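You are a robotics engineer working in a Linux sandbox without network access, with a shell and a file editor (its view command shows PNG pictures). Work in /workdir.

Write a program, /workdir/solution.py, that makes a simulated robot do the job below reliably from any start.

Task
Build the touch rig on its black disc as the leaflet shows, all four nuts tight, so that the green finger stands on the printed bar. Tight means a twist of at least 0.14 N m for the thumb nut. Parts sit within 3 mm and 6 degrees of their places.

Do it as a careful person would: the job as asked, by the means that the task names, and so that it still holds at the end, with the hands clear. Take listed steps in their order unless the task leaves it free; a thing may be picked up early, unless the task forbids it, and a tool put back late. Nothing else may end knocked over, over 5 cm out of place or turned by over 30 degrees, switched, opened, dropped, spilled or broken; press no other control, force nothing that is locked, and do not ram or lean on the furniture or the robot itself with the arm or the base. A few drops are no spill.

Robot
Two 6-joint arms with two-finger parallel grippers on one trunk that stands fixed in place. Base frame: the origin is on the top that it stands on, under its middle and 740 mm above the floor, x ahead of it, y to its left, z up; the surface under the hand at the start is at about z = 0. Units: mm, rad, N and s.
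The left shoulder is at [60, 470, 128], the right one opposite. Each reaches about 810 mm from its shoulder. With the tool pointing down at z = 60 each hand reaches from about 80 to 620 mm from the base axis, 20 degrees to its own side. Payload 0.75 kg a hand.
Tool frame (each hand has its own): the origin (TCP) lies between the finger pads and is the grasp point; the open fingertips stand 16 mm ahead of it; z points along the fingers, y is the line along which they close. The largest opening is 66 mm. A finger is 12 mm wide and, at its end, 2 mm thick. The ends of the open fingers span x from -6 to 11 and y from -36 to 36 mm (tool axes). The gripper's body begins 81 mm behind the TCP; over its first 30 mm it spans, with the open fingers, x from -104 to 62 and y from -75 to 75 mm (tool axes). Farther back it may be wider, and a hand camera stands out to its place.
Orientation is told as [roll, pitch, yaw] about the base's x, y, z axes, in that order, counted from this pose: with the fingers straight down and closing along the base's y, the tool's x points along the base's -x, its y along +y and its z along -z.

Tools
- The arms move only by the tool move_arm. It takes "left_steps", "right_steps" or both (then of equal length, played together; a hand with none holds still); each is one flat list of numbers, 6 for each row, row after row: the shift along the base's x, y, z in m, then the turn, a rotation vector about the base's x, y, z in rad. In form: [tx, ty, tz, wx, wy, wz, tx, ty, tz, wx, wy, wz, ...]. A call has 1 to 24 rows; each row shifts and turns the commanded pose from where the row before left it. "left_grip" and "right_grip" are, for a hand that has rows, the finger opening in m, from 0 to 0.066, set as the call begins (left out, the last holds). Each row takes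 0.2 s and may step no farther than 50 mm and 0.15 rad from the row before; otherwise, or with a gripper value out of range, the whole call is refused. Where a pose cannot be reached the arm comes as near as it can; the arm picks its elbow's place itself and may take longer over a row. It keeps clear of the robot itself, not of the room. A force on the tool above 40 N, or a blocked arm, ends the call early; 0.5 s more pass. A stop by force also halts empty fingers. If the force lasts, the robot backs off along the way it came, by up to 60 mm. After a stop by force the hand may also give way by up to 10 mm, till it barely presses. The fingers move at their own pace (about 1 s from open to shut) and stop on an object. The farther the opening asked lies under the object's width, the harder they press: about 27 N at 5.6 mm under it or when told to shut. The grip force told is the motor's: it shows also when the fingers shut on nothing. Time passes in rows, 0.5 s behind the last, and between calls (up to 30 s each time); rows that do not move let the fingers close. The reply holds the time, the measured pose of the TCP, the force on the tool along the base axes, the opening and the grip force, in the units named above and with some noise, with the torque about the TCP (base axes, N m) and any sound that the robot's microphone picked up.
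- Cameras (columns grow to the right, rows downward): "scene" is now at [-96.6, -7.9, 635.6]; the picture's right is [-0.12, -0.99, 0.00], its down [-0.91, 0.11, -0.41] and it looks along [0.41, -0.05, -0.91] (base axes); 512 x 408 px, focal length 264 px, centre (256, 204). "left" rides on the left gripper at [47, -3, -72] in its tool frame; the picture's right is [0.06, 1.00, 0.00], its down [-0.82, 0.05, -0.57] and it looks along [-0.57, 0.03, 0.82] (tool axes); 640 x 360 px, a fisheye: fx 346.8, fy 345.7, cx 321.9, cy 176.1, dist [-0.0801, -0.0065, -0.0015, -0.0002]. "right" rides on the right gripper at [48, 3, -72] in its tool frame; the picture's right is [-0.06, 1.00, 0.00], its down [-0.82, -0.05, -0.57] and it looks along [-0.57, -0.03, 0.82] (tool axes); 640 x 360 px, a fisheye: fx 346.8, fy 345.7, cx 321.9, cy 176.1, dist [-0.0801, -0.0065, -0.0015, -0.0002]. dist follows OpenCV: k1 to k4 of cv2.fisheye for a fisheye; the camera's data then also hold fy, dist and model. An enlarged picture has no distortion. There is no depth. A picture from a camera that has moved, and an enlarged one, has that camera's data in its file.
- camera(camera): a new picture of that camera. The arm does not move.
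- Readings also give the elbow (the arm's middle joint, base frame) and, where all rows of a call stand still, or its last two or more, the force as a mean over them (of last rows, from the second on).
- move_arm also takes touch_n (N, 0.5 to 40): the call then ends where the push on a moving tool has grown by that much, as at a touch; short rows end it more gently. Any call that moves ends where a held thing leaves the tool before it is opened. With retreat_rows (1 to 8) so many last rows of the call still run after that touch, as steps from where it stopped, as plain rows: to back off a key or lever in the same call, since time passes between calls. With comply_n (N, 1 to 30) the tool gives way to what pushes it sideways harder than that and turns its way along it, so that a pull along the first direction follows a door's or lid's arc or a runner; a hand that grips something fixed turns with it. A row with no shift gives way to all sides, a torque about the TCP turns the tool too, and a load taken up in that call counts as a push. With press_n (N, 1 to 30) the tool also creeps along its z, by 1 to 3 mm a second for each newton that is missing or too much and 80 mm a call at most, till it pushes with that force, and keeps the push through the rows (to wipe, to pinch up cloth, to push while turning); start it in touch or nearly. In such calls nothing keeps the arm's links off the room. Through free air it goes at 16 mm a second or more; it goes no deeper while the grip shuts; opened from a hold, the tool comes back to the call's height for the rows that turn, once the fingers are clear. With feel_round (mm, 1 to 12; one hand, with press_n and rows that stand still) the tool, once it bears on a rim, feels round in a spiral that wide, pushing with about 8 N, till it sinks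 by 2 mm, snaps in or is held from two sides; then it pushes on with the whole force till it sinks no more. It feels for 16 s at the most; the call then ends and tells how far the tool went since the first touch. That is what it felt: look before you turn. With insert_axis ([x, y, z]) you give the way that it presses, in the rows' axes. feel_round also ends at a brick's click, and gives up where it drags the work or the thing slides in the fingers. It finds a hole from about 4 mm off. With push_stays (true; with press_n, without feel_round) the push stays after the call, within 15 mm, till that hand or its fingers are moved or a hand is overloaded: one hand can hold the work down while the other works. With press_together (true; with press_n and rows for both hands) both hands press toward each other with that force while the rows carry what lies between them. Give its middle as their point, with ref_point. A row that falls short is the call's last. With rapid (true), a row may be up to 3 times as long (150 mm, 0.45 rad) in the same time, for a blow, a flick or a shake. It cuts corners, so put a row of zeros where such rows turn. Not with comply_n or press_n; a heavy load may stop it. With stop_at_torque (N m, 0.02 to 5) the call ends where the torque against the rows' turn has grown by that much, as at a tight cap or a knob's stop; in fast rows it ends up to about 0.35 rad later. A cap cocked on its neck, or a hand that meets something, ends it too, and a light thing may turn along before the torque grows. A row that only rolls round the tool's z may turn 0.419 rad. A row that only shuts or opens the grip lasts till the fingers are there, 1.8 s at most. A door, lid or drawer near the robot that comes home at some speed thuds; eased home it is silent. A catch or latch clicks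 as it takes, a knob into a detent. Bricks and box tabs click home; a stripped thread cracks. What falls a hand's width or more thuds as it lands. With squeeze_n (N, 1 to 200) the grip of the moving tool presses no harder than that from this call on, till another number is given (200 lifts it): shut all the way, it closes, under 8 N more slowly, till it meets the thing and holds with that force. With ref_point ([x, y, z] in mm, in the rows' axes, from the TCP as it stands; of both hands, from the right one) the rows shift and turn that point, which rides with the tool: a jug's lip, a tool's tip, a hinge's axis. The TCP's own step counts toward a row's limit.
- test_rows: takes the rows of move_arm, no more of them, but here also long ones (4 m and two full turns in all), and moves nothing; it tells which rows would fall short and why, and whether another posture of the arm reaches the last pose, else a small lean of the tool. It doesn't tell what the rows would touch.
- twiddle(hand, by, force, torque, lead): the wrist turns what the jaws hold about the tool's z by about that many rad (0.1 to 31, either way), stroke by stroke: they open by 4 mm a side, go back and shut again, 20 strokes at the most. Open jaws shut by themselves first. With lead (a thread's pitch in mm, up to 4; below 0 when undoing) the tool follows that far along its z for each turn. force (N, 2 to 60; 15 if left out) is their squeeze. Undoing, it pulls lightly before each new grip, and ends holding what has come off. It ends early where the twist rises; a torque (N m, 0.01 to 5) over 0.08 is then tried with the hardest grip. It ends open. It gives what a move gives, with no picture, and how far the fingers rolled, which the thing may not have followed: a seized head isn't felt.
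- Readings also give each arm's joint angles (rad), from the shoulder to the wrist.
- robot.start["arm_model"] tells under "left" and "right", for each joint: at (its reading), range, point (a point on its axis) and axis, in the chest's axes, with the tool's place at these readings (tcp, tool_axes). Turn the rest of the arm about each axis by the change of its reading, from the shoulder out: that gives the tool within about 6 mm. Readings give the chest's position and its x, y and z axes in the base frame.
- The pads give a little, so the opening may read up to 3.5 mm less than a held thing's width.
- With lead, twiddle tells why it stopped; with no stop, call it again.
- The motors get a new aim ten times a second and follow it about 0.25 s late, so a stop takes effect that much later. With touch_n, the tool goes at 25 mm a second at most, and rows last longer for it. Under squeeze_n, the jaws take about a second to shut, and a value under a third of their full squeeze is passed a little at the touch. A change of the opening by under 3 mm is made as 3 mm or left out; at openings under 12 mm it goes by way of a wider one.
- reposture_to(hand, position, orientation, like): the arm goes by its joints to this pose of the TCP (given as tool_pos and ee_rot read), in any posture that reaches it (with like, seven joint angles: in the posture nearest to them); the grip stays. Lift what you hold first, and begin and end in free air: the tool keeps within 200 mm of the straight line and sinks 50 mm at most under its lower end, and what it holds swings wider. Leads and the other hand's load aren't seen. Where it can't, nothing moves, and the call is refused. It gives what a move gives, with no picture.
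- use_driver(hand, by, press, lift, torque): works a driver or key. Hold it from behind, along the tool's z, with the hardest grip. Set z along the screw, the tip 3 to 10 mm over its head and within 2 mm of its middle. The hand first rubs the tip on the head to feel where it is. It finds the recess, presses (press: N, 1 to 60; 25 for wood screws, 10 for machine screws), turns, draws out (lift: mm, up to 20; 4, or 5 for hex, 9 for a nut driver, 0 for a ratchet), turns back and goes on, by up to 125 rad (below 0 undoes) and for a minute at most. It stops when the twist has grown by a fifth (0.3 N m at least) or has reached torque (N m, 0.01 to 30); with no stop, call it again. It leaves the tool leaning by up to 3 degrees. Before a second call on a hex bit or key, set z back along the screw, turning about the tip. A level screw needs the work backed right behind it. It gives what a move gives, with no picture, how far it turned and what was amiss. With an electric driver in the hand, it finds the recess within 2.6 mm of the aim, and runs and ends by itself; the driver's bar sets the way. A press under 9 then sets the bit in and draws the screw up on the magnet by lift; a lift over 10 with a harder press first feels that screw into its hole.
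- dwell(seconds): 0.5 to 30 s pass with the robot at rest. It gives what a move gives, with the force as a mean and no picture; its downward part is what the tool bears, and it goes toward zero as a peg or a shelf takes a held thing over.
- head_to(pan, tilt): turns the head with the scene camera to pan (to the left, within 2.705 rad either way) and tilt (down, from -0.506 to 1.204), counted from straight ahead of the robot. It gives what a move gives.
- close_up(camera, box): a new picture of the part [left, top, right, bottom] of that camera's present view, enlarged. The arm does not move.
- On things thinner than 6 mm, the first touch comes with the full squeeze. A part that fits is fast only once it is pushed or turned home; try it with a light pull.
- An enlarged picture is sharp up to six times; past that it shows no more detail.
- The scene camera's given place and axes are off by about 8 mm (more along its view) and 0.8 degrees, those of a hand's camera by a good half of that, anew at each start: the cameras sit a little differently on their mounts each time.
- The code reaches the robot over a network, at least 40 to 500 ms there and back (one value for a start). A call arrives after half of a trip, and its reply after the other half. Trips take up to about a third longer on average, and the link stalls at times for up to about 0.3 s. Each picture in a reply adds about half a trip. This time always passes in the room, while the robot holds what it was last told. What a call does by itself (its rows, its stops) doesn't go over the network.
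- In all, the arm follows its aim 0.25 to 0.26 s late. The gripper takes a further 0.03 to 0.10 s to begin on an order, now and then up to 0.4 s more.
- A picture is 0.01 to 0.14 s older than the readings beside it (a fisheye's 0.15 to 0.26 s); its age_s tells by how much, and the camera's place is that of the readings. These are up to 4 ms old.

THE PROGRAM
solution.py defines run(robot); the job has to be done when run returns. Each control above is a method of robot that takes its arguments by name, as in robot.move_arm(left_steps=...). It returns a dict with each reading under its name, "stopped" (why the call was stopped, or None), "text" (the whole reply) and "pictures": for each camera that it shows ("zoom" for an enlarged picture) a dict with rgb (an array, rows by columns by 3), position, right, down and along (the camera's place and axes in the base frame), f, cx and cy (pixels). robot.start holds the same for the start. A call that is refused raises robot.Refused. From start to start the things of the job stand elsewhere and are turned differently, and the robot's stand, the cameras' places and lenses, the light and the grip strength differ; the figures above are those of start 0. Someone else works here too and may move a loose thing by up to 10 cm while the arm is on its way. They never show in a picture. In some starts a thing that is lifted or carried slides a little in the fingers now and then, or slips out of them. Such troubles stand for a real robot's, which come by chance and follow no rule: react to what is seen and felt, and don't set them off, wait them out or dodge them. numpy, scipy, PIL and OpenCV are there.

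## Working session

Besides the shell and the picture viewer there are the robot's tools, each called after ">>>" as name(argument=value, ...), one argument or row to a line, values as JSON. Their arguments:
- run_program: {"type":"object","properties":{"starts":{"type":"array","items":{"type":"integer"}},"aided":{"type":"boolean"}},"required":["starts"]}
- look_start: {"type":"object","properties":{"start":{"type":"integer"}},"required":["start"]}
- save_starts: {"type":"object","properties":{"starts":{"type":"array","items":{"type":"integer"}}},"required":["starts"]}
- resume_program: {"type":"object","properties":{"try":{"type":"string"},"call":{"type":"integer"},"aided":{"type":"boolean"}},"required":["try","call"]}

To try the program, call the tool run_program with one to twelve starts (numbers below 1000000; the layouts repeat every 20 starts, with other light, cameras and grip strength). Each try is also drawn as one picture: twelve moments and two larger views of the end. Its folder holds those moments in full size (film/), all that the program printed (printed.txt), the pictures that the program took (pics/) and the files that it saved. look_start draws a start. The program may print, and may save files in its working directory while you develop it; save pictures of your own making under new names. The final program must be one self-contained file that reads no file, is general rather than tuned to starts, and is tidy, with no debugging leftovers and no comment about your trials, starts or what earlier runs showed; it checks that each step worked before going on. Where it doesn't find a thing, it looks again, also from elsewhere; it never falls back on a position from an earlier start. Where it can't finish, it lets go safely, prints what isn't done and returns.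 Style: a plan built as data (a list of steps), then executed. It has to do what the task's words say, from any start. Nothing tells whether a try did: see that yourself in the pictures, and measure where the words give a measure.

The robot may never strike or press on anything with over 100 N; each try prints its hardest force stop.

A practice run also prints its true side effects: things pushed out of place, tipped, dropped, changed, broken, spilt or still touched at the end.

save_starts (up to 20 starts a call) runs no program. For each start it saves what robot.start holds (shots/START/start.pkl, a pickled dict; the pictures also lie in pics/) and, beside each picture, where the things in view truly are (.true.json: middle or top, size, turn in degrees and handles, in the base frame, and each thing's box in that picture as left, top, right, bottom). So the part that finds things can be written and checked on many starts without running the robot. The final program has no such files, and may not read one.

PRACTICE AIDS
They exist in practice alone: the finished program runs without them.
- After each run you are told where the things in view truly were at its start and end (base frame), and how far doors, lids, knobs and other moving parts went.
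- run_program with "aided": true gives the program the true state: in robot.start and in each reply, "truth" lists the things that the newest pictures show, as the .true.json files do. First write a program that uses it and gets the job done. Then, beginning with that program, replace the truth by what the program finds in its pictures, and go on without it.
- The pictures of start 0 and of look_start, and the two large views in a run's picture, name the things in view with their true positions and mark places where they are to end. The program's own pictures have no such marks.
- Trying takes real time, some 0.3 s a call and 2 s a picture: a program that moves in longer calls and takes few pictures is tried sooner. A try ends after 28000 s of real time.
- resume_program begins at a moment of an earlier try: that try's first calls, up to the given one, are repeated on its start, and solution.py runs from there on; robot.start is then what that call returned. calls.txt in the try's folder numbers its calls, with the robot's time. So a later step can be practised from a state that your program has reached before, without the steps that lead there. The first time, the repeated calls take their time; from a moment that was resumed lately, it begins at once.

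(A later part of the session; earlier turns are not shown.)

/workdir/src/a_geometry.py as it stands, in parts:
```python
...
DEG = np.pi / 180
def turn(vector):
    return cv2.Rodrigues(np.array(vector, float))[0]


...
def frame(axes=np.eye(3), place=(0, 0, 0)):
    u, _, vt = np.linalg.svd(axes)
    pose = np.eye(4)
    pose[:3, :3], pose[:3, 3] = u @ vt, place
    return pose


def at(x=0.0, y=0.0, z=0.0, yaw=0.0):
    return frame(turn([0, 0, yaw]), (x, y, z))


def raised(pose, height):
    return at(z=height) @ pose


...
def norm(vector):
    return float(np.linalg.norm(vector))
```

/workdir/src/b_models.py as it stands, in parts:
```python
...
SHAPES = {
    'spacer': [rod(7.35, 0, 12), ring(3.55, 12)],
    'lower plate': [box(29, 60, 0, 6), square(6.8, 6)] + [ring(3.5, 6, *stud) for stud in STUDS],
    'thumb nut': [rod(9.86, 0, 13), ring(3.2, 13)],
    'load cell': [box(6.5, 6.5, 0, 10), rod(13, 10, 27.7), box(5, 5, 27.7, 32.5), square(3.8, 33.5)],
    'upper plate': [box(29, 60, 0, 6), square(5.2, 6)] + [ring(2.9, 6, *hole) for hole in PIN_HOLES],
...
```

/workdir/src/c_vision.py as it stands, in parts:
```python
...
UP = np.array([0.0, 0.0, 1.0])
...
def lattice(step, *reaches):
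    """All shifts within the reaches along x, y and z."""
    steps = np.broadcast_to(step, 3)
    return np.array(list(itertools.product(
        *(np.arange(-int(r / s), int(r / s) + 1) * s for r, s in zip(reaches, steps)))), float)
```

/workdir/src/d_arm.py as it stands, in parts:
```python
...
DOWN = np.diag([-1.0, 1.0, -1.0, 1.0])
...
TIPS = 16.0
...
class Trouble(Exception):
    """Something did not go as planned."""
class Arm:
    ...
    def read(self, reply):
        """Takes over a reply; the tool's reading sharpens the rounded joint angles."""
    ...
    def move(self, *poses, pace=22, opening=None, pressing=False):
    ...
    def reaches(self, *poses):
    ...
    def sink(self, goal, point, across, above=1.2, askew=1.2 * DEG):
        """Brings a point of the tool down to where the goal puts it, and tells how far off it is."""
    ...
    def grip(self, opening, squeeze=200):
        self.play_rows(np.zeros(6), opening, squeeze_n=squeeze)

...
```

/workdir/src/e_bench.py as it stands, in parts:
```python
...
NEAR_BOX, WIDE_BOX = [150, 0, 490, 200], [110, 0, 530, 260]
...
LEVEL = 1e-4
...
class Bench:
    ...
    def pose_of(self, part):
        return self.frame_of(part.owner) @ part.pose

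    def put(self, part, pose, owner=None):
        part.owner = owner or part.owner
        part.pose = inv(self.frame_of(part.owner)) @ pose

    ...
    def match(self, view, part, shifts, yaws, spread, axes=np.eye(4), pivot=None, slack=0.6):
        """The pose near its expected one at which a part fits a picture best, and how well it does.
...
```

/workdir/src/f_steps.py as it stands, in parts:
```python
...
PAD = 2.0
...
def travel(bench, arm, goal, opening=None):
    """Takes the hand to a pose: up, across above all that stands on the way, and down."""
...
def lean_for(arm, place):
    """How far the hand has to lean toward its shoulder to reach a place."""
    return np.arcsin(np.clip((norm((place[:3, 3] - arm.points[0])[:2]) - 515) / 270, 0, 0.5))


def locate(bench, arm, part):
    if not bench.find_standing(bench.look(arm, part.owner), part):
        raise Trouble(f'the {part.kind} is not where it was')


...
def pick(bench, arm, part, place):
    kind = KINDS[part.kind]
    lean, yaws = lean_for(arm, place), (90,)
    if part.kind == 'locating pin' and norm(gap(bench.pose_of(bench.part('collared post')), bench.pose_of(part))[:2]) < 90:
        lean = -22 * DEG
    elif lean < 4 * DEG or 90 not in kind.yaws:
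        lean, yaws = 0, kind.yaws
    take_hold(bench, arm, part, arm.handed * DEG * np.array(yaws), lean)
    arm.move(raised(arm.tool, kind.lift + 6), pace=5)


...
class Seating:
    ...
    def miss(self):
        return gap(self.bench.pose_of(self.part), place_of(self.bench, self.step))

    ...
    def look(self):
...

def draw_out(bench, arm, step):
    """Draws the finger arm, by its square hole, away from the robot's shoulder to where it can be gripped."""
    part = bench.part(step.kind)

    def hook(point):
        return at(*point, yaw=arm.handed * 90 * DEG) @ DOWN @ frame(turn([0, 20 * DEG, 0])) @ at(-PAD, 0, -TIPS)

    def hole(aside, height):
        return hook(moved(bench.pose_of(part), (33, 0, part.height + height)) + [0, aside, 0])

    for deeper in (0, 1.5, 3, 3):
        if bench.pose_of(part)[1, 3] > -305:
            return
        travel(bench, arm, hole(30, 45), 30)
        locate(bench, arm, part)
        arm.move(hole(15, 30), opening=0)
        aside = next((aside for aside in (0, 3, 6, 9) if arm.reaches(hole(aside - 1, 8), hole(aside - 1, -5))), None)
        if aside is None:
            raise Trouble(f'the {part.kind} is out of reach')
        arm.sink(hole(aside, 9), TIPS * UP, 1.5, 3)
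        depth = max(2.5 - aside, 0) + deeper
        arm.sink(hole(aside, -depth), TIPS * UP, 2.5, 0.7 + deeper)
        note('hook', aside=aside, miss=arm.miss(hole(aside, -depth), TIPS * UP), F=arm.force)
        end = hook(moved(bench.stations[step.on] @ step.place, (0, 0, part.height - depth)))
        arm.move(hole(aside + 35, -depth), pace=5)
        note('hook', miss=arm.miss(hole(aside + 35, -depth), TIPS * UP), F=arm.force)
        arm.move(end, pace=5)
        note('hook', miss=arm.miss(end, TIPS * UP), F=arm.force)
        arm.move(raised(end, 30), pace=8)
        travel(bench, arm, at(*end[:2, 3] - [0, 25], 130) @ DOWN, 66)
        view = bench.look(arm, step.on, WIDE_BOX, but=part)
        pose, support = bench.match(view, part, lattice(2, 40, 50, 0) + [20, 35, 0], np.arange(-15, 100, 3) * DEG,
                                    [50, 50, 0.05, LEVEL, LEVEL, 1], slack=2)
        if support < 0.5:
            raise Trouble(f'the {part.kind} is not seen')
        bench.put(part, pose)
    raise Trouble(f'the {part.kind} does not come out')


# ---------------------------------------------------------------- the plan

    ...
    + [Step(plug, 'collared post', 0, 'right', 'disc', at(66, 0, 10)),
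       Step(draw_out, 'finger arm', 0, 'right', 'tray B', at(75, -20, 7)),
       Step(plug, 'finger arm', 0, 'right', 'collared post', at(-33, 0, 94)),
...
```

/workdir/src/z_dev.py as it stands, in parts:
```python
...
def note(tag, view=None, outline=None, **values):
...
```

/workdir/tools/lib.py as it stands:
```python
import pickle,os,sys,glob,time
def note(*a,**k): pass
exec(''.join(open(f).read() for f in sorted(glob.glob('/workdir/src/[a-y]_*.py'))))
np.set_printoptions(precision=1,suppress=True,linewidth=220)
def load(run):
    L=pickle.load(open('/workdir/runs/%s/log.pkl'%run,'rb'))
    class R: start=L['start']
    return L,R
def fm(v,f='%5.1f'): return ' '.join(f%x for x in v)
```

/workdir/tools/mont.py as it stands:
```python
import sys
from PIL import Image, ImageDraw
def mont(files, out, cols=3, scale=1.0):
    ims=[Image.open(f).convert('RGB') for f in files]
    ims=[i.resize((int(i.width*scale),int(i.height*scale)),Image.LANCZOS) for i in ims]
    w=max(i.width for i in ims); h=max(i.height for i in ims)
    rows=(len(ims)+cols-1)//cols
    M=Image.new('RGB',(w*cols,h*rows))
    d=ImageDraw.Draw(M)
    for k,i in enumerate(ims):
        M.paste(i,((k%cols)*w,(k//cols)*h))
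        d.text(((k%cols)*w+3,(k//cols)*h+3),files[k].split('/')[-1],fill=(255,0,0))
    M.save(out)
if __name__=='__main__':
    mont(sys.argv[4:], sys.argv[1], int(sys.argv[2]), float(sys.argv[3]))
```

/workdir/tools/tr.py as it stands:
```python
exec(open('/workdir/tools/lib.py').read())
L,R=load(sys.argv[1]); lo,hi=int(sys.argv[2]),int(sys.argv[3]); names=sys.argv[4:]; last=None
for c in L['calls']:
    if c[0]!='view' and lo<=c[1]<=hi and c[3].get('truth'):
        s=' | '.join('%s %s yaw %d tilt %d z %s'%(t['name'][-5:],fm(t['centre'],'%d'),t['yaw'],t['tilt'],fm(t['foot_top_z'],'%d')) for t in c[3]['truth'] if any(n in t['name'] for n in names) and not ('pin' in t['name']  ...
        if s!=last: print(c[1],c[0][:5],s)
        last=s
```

View /tmp/m.png

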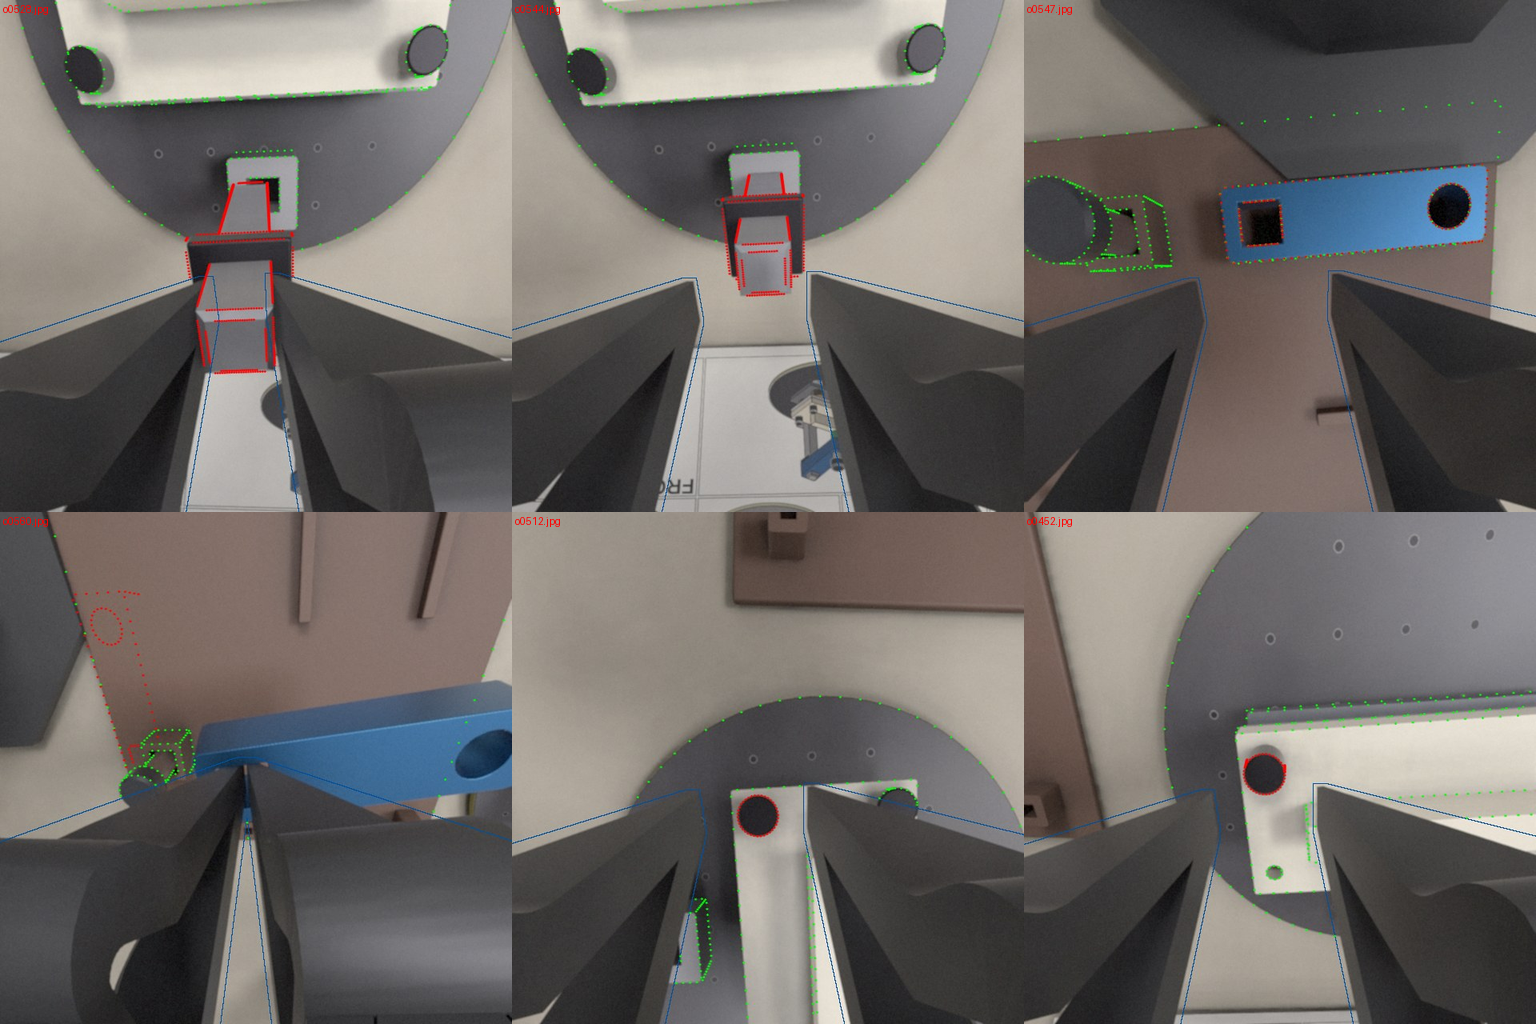

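```bash
cd /workdir
python3 - <<'E'
import json,glob
for s in range(20):
    T={}
    for f in glob.glob('/workdir/shots/%d/**/*.true.json'%s,recursive=True):
        d=json.load(open(f))
        if not isinstance(d,list): d=[v for v in d.values() if isinstance(v,list)][0]
        for t in d: T.setdefault(t['name'],t)
    if s<2: print(list(T))
exec(open('/workdir/tools/lib.py').read())
for run in ('020_start0','020_start1','024_start2'):
    L,R=load(run); T={}
    for c in L['calls']:
        if c[0]!='view':
            for t in c[3].get('truth') or []: T.setdefault(t['name'],t)
    print({k:(t.get('centre'),t.get('size'),t.get('yaw'),t.get('tilt')) for k,t in T.items() if k not in SHAPES})
E
python3 tools/mont.py /tmp/m.png 3 1 shots/0/pics/*scene.png shots/8/pics/*scene.png shots/14/pics/*scene.png shots/3/pics/*scene.png shots/4/pics/*scene.png shots/7/pics/*scene.png
```

```text
['rig base disc', 'spacer', 'lower plate', 'load cell', 'upper plate', 'printed bar', 'locating pin', 'collared post', 'finger arm', 'test finger']
['rig base disc', 'spacer', 'lower plate', 'load cell', 'upper plate', 'printed bar', 'locating pin', 'collared post', 'finger arm', 'test finger', 'thumb nut']
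{'rig base disc': ([214.0, -42.0, 23.0], [200.0, 200.0, 46.0], -84.0, 0)}
{'rig base disc': ([176.0, -11.0, 23.0], [200.0, 200.0, 46.0], -83.0, 0)}
{'rig base disc': ([197.0, -33.0, 23.0], [200.0, 200.0, 46.0], -85.0, 0), 'pin kit board': ([130.0, -280.0, 17.0], [220.0, 220.0, 33.0], -90.0, 0), 'backdrop cloth': ([324.0, 408.0, 20.0], None, None, None), 'spacer kit board': ([160.0, 212.0, 9.0], [200.0, 220.0, 18.0], -87.0, 0), 'touch rig leaflet': ([461.0, -17.0, 133.0], [420.0, 193.0, 265.0], -86.0, 0)}
```

View /tmp/m.png

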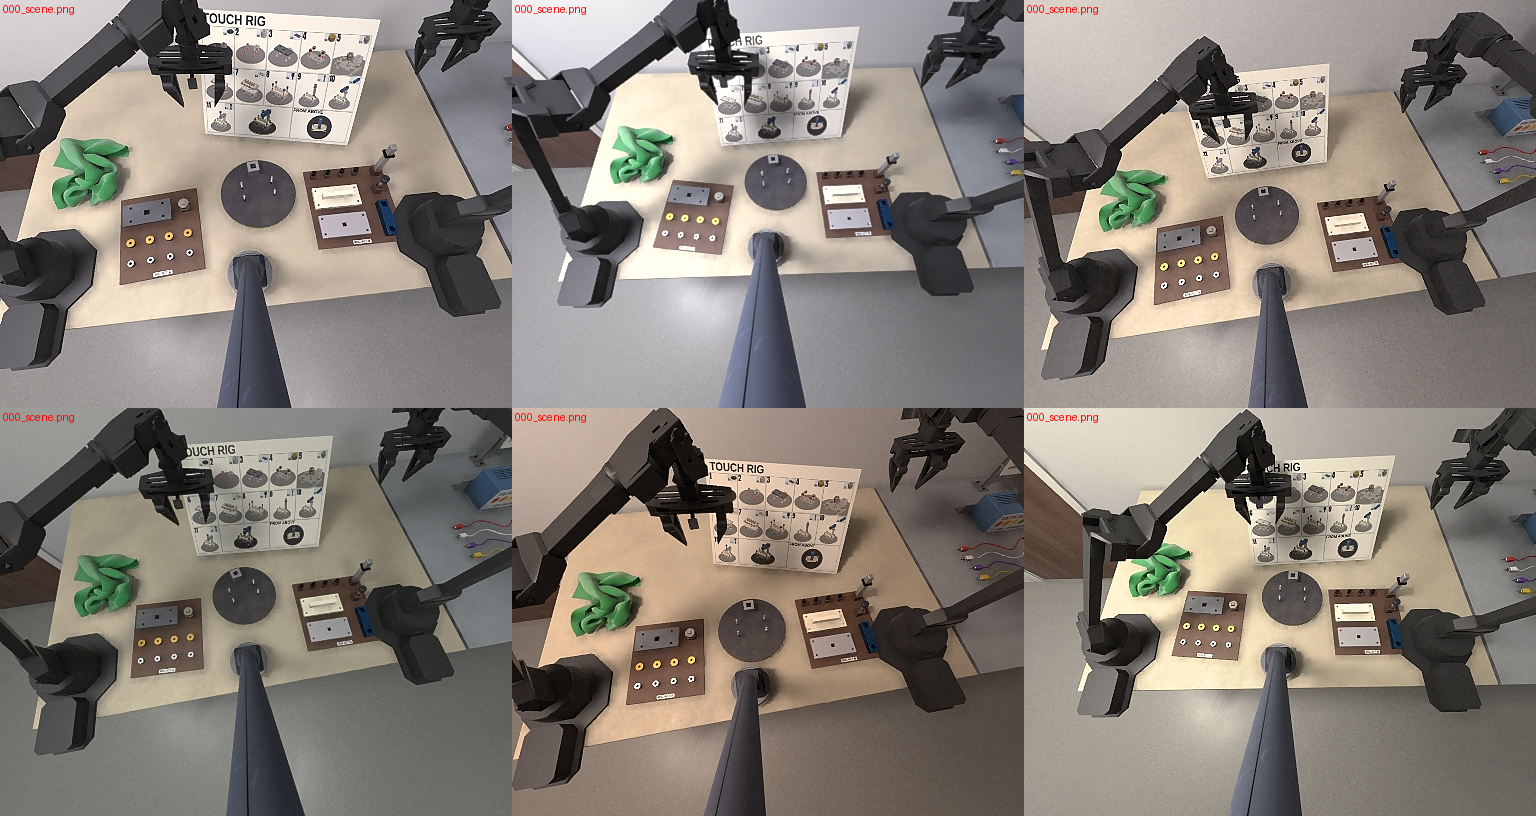

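```bash
cd /workdir && python3 - <<'E'
p='src/f_steps.py'; s=open(p).read()
i=s.index("def draw_out("); j=s.index("# ---------------------------------------------------------------- the plan")
s=s[:i]+'''def draw_out(bench, arm, step):
    """Takes the finger arm, by the end wall of its square hole, from beside the shoulder to where it can be gripped."""
    part = bench.part(step.kind)

    def pinch(aside, height, pose=None):
        wall = (bench.pose_of(part) if pose is None else pose) @ at(43, aside, part.height + height, 90 * DEG)
        return wall @ DOWN @ frame(turn([0, 22 * DEG, 0])) @ at(-PAD, 0, -TIPS)

    for _ in range(4):
        if bench.pose_of(part)[1, 3] > -305:
            return
        travel(bench, arm, pinch(30, 45), 26)
        locate(bench, arm, part)
        arm.move(pinch(8, 22), opening=13)
        aside = next((aside for aside in (0, 1.5, 3) if arm.reaches(pinch(aside, 8), pinch(aside, -5))), None)
        if aside is None:
            raise Trouble(f'the {part.kind} is out of reach')
        locate(bench, arm, part)
        arm.sink(pinch(aside + 2, 7), TIPS * UP, 1.5, 3)
        arm.sink(pinch(aside, aside - 3), TIPS * UP, 1.0, 0.7)
        note('pinch', aside=aside, miss=arm.miss(pinch(aside, -3), TIPS * UP), F=arm.force)
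        arm.grip(0)
        note('pinch', w=arm.opening)
        end = bench.stations[step.on] @ step.place
        if arm.opening > 2:
            arm.move(pinch(aside + 2, 3), pinch(aside + 35, 3), pinch(aside, 3, end), pace=6)
            arm.sink(pinch(aside, aside - 2, end), TIPS * UP, 5)
            bench.put(part, end)
        note('pinch', w=arm.opening)
        arm.grip(13)
        arm.move(arm.tool @ at(z=-45), pace=8)
        arm.move(pinch(35, 70), opening=40)
        view = bench.look(arm, step.on, WIDE_BOX, but=part)
        pose, support = bench.match(view, part, lattice(2, 40, 90, 0), np.arange(-45, 46, 3) * DEG,
                                    [50, 50, 0.05, LEVEL, LEVEL, 1], slack=2)
        if support < 0.5:
            raise Trouble(f'the {part.kind} is not seen')
        bench.put(part, pose)
    raise Trouble(f'the {part.kind} does not come out')


'''+s[j:]
s=s.replace("at(75, -20, 7))","at(78, -30, 7))")
s=s.replace('''    return np.arcsin(np.clip((norm((place[:3, 3] - arm.points[0])[:2]) - 515) / 270, 0, 0.5))''','''    away = norm((place[:3, 3] - arm.points[0])[:2]) + 0.25 * max(place[2, 3] - 40, 0)
    return np.arcsin(np.clip((away - 515) / 270, 0, 0.5))''')
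s=s.replace("lean, yaws = lean_for(arm, place), (90,)","lean, yaws = lean_for(arm, raised(place, kind.tips)), (90,)")
open(p,'w').write(s)
E
python3 tools/build.py dev "range(21,24)" 024_start2 20
```

```text
resume at call 544
```

>>> resume_program(
  try="024_start2",
  call=544,
  aided=true,
)

```text
start 2: the program ran to its end; ended at 781 s after 50 calls; force stops 0; side effects: none; picture: runs/025_start2/film.png
truly, at the start (base frame, mm): rig base disc middle [197.0, -33.0, 23.0], turned -84.0 degrees; spacer middle [89.0, 279.0, 13.0], turned -87.0 degrees; spacer middle [91.0, 233.0, 13.0], turned -87.0 degrees; spacer middle [93.0, 187.0, 13.0], turned -87.0 degrees; spacer middle [95.0, 141.0, 13.0], turned -87.0 degrees; lower plate middle [215.0, 244.0, 18.0], turned -87.0 degrees; load cell middle [219.0, 148.0, 25.0], turned -87.0 degrees; upper plate middle [72.0, -242.0, 18.0], turned -90.0 degrees; printed bar middle [152.0, -242.0, 21.0], turned -90.0 degrees; locating pin middle [218.0, -192.0, 22.0], turned -90.0 degrees; locating pin middle [218.0, -230.0, 22.0], turned -90.0 degrees; locating pin middle [218.0, -268.0, 22.0], turned -90.0 degrees; locating pin middle [218.0, -306.0, 22.0], turned -90.0 degrees; collared post middle [216.0, -364.0, 67.0], turned -90.0 degrees; finger arm middle [80.0, -352.0, 17.0], turned -90.0 degrees; test finger middle [162.0, -352.0, 40.0], turned -90.0 degrees
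truly, at the end (base frame, mm): rig base disc middle [197.0, -33.0, 23.0], turned -85.0 degrees; spacer middle [175.0, 5.0, 16.0], turned -84.0 degrees; lower plate middle [198.0, -34.0, 25.0], turned -85.0 degrees; upper plate middle [198.0, -33.0, 49.0], turned -84.0 degrees; printed bar middle [198.0, -34.0, 67.0], turned -84.0 degrees; locating pin middle [213.0, 20.0, 61.0], turned -85.0 degrees; locating pin middle [183.0, -87.0, 61.0], turned -81.0 degrees; locating pin middle [173.0, 16.0, 61.0], turned -85.0 degrees; locating pin middle [223.0, -84.0, 61.0], turned -84.0 degrees; collared post middle [262.0, -26.0, 70.0], turned -85.0 degrees; finger arm middle [227.0, -29.0, 112.0], turned -85.0 degrees; test finger middle [166.0, -339.0, 40.0], turned -93.0 degrees; thumb nut middle [139.0, 280.0, 14.0], turned -87.0 degrees; thumb nut middle [141.0, 234.0, 14.0], turned -87.0 degrees; thumb nut middle [143.0, 188.0, 14.0], turned -87.0 degrees; backdrop cloth middle [324.0, 408.0, 20.0], its own corners [[223.0, 483.0, 5.0], [269.0, 387.0, 1.0], [374.0, 317.0, 1.0], [364.0, 528.0, 1.0]], 28% lying open
FAILED 594 Trouble('the finger arm is not seen at its place')
done [21] calls 594 cpu 7
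```

```bash
cd /workdir; cut -c1-150 runs/025_start2/notes.txt; python3 tools/tr.py 025_start2 545 700 "finger" | cut -c1-120 | awk 'NR<14 || NR%4==0'
```

```text
544 0s STEP 21 finger arm cpu=0.43
547 699s look tray B support=0.82 n=1 d=[0.12 -2.83 0.25] r=[0.23 0.56 -0.24] sd=[0.18 0.13 0.19]
547 699s match finger arm support=0.97 d=[-0.02 -0.00 -0.01] r=[0.00 -0.00 0.08]
550 701s look tray B support=0.88 n=1 d=[0.59 -0.47 0.08] r=[0.09 -0.16 -0.13] sd=[0.15 0.07 0.25]
550 701s match finger arm support=0.99 d=[-0.01 -0.03 -0.00] r=[0.00 -0.00 0.06]
554 707s pinch aside=0 miss=[-0.20 -0.71 0.19] F=[-2.60 -2.10 11.9]
555 708s pinch w=5.10
557 714s pinch w=5.10
561 719s look tray B support=0.88 n=5 d=[-11.4 -8.5 -0.34] r=[0.05 -0.01 3.1] sd=[0.61 0.54 0.30]
561 719s match finger arm support=0.82 d=[-7.4 -9.3 0.00] r=[-0.00 0.00 5.7]
561 719s STEP 22 finger arm cpu=2.86
565 728s look tray B support=0.89 n=1 d=[-1.32 -1.54 3.2] r=[-0.82 -1.28 0.04] sd=[0.12 0.15 0.21]
565 728s match finger arm support=0.99 d=[0.02 -0.01 0.00] r=[-0.00 0.00 -0.05]
572 736s grip opening=24.20 off=[0.47 1.17 1.72] yaw=0.00 lean=0.00
573 736s match finger arm support=0.90 d=[1.55 -0.99 -0.36] r=[0.08 0.23 -0.15]
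573 736s held at=[2.95 0.20 18.9] up=[-0.12 -0.16 -57.3]
577 745s look disc support=0.53 n=5 d=[13.6 8.4 -5.7] r=[1.56 0.33 -0.83] sd=[0.27 0.36 0.62]
577 745s match finger arm support=0.95 d=[0.28 0.01 -0.24] r=[0.00 0.22 0.05]
577 745s seen d=[14.0 8.4 33.4] r=[0.19 0.88 -0.86] F=[2.00 2.50 5.5]
579 748s look disc support=0.95 n=1 d=[-0.51 0.31 -3.0] r=[0.00 -0.13 -0.91] sd=[0.18 0.22 0.15]
579 748s match finger arm support=0.96 d=[0.01 0.03 -0.03] r=[0.04 0.02 -0.04]
579 748s seen d=[1.49 1.65 29.0] r=[-0.05 0.20 -0.95] F=[7.4 17.8 2.70]
580 750s aligned d=[0.36 -0.03 28.1] r=[0.27 -0.35 -0.20] F=[6.8 15.9 2.30]
581 751s push d=[-0.40 -0.43 23.1] r=[0.27 -0.34 -0.11] F=[6.6 16.2 2.40]
582 752s push d=[-0.66 -0.77 18.5] r=[0.39 -0.32 -0.01] F=[6.2 15.2 0.80]
583 754s push d=[-0.39 -1.64 14.3] r=[0.38 -0.32 0.05] F=[4.3 10.3 -0.70]
584 755s push d=[-0.56 -1.80 9.2] r=[0.62 -0.21 -0.00] F=[6.2 14.3 0.80]
585 756s push d=[-1.25 -2.39 5.7] r=[0.59 -0.15 0.13] F=[0.50 3.6 4.1]
586 757s push d=[-0.54 -1.67 2.97] r=[0.51 -0.16 0.11] F=[-4.8 -9.1 -0.70]
587 758s push d=[-0.40 -1.43 2.94] r=[0.52 -0.17 0.21] F=[-3.6 -7.1 0.30]
588 759s push d=[0.17 -0.28 1.84] r=[0.74 -0.26 0.21] F=[-1.70 -3.1 1.30]
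589 759s look disc support=0.92 n=1 d=[0.01 0.38 0.08] r=[-0.18 0.02 -0.13] sd=[0.09 0.06 0.08]
589 759s match finger arm support=0.95 d=[-0.00 -0.00 0.02] r=[0.00 0.01 -0.01]
589 759s seen d=[0.17 0.03 1.89] r=[0.58 -0.24 0.10] F=[-1.70 -3.1 1.30]
590 777s felt x=None
591 777s look disc support=0.78 n=1 d=[0.19 -0.71 0.11] r=[0.31 -0.01 0.08] sd=[0.08 0.13 0.08]
591 777s match finger arm support=0.89 d=[0.20 -0.11 0.01] r=[0.01 -1.46 0.60]
591 777s seen d=[0.44 2.54 -2.71] r=[2.00 -1.68 -0.82] F=[-2.40 5.0 17.6]
594 780s look disc support=0.73 n=1 d=[-0.05 0.20 0.02] r=[0.04 0.10 -0.03] sd=[0.09 0.09 0.11]
594 780s match finger arm support=0.50 d=[-2.93 0.89 -0.01] r=[-0.00 0.00 0.29]
594 780s PLACED finger arm d=[0.00 0.00 0.00] r=[-0.00 0.00 0.00] seen=False
594 780s FAILED Traceback (most recent call last):
  File "solution.py", line 1320, in run
    do_step(bench, step)
    ~~~~~~~^^^^^^^^^^^^^
  File "solution.py", line 1231, in do_step
    step.action(bench, arm, step)
    ~~~~~~~~~~~^^^^^^^^^^^^^^^^^^
  File "solution.py", line 1046, in plug
    return seating.release()
           ~~~~~~~~~~~~~~~^^
  File "solution.py", line 1018, in release
    raise Trouble(f'the {self.part.kind} is not seen at its place')
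<run_path>.Trouble: the finger arm is not seen at its place

545 move_ r arm 81 -351 17 yaw -90 tilt 0 z 7 27 | inger 163 -351 40 yaw -90 tilt 0 z 7 73
555 move_ r arm 81 -351 17 yaw -91 tilt 1 z 7 27 | inger 163 -351 40 yaw -90 tilt 0 z 7 73
556 move_ r arm 149 -271 18 yaw -89 tilt 2 z 7 29 | inger 166 -340 40 yaw -93 tilt 0 z 7 73
557 move_ r arm 150 -270 18 yaw -89 tilt 2 z 7 29 | inger 166 -340 40 yaw -93 tilt 0 z 7 73
558 move_ r arm 150 -270 17 yaw -88 tilt 0 z 7 27 | inger 166 -339 40 yaw -93 tilt 0 z 7 73
559 move_ r arm 150 -269 17 yaw -87 tilt 0 z 7 27 | inger 166 -339 40 yaw -93 tilt 0 z 7 73
572 move_ r arm 150 -272 17 yaw -87 tilt 0 z 7 27 | inger 166 -339 40 yaw -93 tilt 0 z 7 73
574 move_ r arm 151 -269 30 yaw -87 tilt 1 z 20 41 | inger 166 -339 40 yaw -93 tilt 0 z 7 73
575 move_ r arm 239 -32 155 yaw -87 tilt 1 z 144 165 | inger 166 -339 40 yaw -93 tilt 0 z 7 73
576 move_ r arm 243 -22 146 yaw -87 tilt 1 z 135 156 | inger 166 -339 40 yaw -93 tilt 0 z 7 73
578 move_ r arm 231 -29 144 yaw -86 tilt 1 z 133 154 | inger 166 -339 40 yaw -93 tilt 0 z 7 73
580 move_ r arm 230 -30 143 yaw -85 tilt 1 z 133 153 | inger 166 -339 40 yaw -93 tilt 0 z 7 73
581 move_ r arm 229 -31 138 yaw -85 tilt 1 z 128 148 | inger 166 -339 40 yaw -93 tilt 0 z 7 73
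584 move_ r arm 229 -32 124 yaw -85 tilt 0 z 114 134 | inger 166 -339 40 yaw -93 tilt 0 z 7 73
588 move_ r arm 230 -31 117 yaw -85 tilt 0 z 107 127 | inger 166 -339 40 yaw -93 tilt 0 z 7 73
```

```bash
cd /workdir && ls && wc -l src/*.py
```

```text
dims.json
pics
runs
shots
solution.py
src
start0
tools
views.pkl
views2.pkl
   76 src/a_geometry.py
   77 src/b_models.py
  263 src/c_vision.py
  225 src/d_arm.py
  196 src/e_bench.py
  401 src/f_steps.py
   88 src/z_dev.py
 1326 total
```

```bash
cd /workdir && cat src/a_geometry.py src/b_models.py
```

```text
"""Builds the touch rig on its disc, part by part, as the leaflet shows.

Every thing is a small model of boxes and cylinders whose edges are fitted to the
pictures. Lengths are in mm, angles in rad, poses are 4 x 4 matrices.
"""
import itertools
from collections import namedtuple

import cv2
import numpy as np
from scipy.optimize import lsq_linear
from scipy.spatial.transform import Rotation

# ---------------------------------------------------------------- poses

DEG = np.pi / 180


def turn(vector):
    return cv2.Rodrigues(np.array(vector, float))[0]


def turn_vector(matrix):
    return Rotation.from_matrix(matrix[:3, :3]).as_rotvec()


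def frame(axes=np.eye(3), place=(0, 0, 0)):
    u, _, vt = np.linalg.svd(axes)
    pose = np.eye(4)
    pose[:3, :3], pose[:3, 3] = u @ vt, place
    return pose


def at(x=0.0, y=0.0, z=0.0, yaw=0.0):
    return frame(turn([0, 0, yaw]), (x, y, z))


def raised(pose, height):
    return at(z=height) @ pose


def inv(pose):
    return np.linalg.inv(pose)


def moved(pose, points):
    return np.asarray(points, float) @ pose[:3, :3].T + pose[:3, 3]


def about(pivot, change):
    """The motion that turns by change[3:] about the pivot and shifts by change[:3]."""
    axes = turn(change[3:])
    return frame(axes, pivot - axes @ pivot + change[:3])


def gap(goal, pose):
    """The shift and the turn that lead from the pose to the goal."""
    return np.r_[goal[:3, 3] - pose[:3, 3], turn_vector(goal[:3, :3] @ pose[:3, :3].T)]


def yaw_of(pose):
    return np.arctan2(-pose[0, 1], pose[1, 1])


def tilt_of(pose):
    return np.arccos(np.clip(pose[2, 2], -1, 1))


def wrapped(angle, period=2 * np.pi):
    return (angle + period / 2) % period - period / 2


def norm(vector):
    return float(np.linalg.norm(vector))


# ---------------------------------------------------------------- the kit

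SOLID = ('box', 'rod')


def box(half_x, half_y, foot, top, x=0, y=0):
    return ('box', x, y, foot, top, half_x, half_y)


def rod(radius, foot, top, x=0, y=0):
    return ('rod', x, y, foot, top, radius, radius)


def square(half, z, x=0, y=0):
    return ('square', x, y, z, z, half, half)


def ring(radius, z, x=0, y=0):
    return ('ring', x, y, z, z, radius, radius)


STUDS = [(18, -40), (-18, -40), (18, 40), (-18, 40)]
PIN_HOLES = [(20, 52), (-20, -52), (-20, 52), (20, -52)]
PEG_ROWS = (-97, -51, -5, 41)
PIN_ROWS = (50, 12, -26, -64)
RINGS = np.array([[25.215 * i, 25.215 * j, 10] for i in range(-3, 4) for j in range(-3, 4)
                  if np.hypot(i, j) < 3.4])

BASES = {
    'disc': [rod(99.4, 0, 10), box(15, 15, 10, 34.8, 66), square(7.25, 34.8, 66)]
    + [rod(3, 23.6, 43.7, *stud) for stud in STUDS] + [ring(2, 45.3, *stud) for stud in STUDS],
    'tray A': [box(110, 100, 0, 7, -56.4, -28.3), box(11.2, 11.2, 7, 17.8, 0, -96)],
    'tray B': [box(109.7, 109.6, 0, 7, 58, -38), box(11.4, 11.4, 7, 30.6, 144, -122),
               box(11.2, 11.2, 7, 32.8, 90, -110), square(7.35, 32.8, 90, -110)]
    + [box(6.9, 6.9, 7, 23.4, 146, y) for y in PIN_ROWS],
}
SHAPES = {
    'spacer': [rod(7.35, 0, 12), ring(3.55, 12)],
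    'lower plate': [box(29, 60, 0, 6), square(6.8, 6)] + [ring(3.5, 6, *stud) for stud in STUDS],
    'thumb nut': [rod(9.86, 0, 13), ring(3.2, 13)],
    'load cell': [box(6.5, 6.5, 0, 10), rod(13, 10, 27.7), box(5, 5, 27.7, 32.5), square(3.8, 33.5)],
    'upper plate': [box(29, 60, 0, 6), square(5.2, 6)] + [ring(2.9, 6, *hole) for hole in PIN_HOLES],
    'printed bar': [box(29, 60, 0, 10), box(6, 39.8, 10, 28.4)]
    + [ring(2.8, 10, *hole) for hole in PIN_HOLES],
    'locating pin': [rod(2.5, 0, 15.5), rod(5.9, 15.5, 26.7)],
    'collared post': [box(7, 7, 0, 117.5), square(5.5, 119), box(12, 12, 88, 94)],
    'finger arm': [box(46, 12.5, 0, 19.7), square(7.2, 19.7, 33), ring(7.35, 19.7, -33)],
    'test finger': [rod(6.85, 7, 54), rod(9.95, 54, 64.5)],
}
HOMES = {
    'spacer': ('tray A', [at(-124, y, 7) for y in PEG_ROWS]),
    'lower plate': ('tray A', [at(0, 0, 15)]),
    'thumb nut': ('tray A', [at(-74, y, 7) for y in PEG_ROWS]),
    'load cell': ('tray A', [at(0, -96, 8)]),
    'upper plate': ('tray B', [at(0, 0, 15)]),
    'printed bar': ('tray B', [at(80, 0, 7)]),
    'locating pin': ('tray B', [at(146, y, 8.5) for y in PIN_ROWS]),
    'collared post': ('tray B', [at(144, -122, 7)]),
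    'finger arm': ('tray B', [at(8, -110, 7)]),
    'test finger': ('tray B', [at(90, -110, 7)]),
}

Kind = namedtuple('Kind', 'width tips yaws period lift depth wobble')
ANY = (0, 30, 60, 90)
KINDS = {
    'spacer': Kind(15, 3, ANY, 0, 10, 35, 0),
    'lower plate': Kind(58, -4.5, (90,), 180, 8, 23, 0),
    'thumb nut': Kind(20, 3, ANY, 0, 10, 12, 0),
    'load cell': Kind(26, 16, ANY, 90, 11, 10, 0),
    'upper plate': Kind(58, -4.5, (90,), 180, 8, 5.5, 0),
    'printed bar': Kind(12, 15, (90,), 180, 4, 0, 0),
    'locating pin': Kind(12, 18.5, ANY, 0, 16, 15.5, 0.01),
    'collared post': Kind(14, 100, (0, 90), 90, 25, 25, 0.02),
    'finger arm': Kind(25, 5, (0,), 360, 4, 25, 0),
    'test finger': Kind(20, 55, (90, 60), 0, 27, 43.5, 0.03),
}
```

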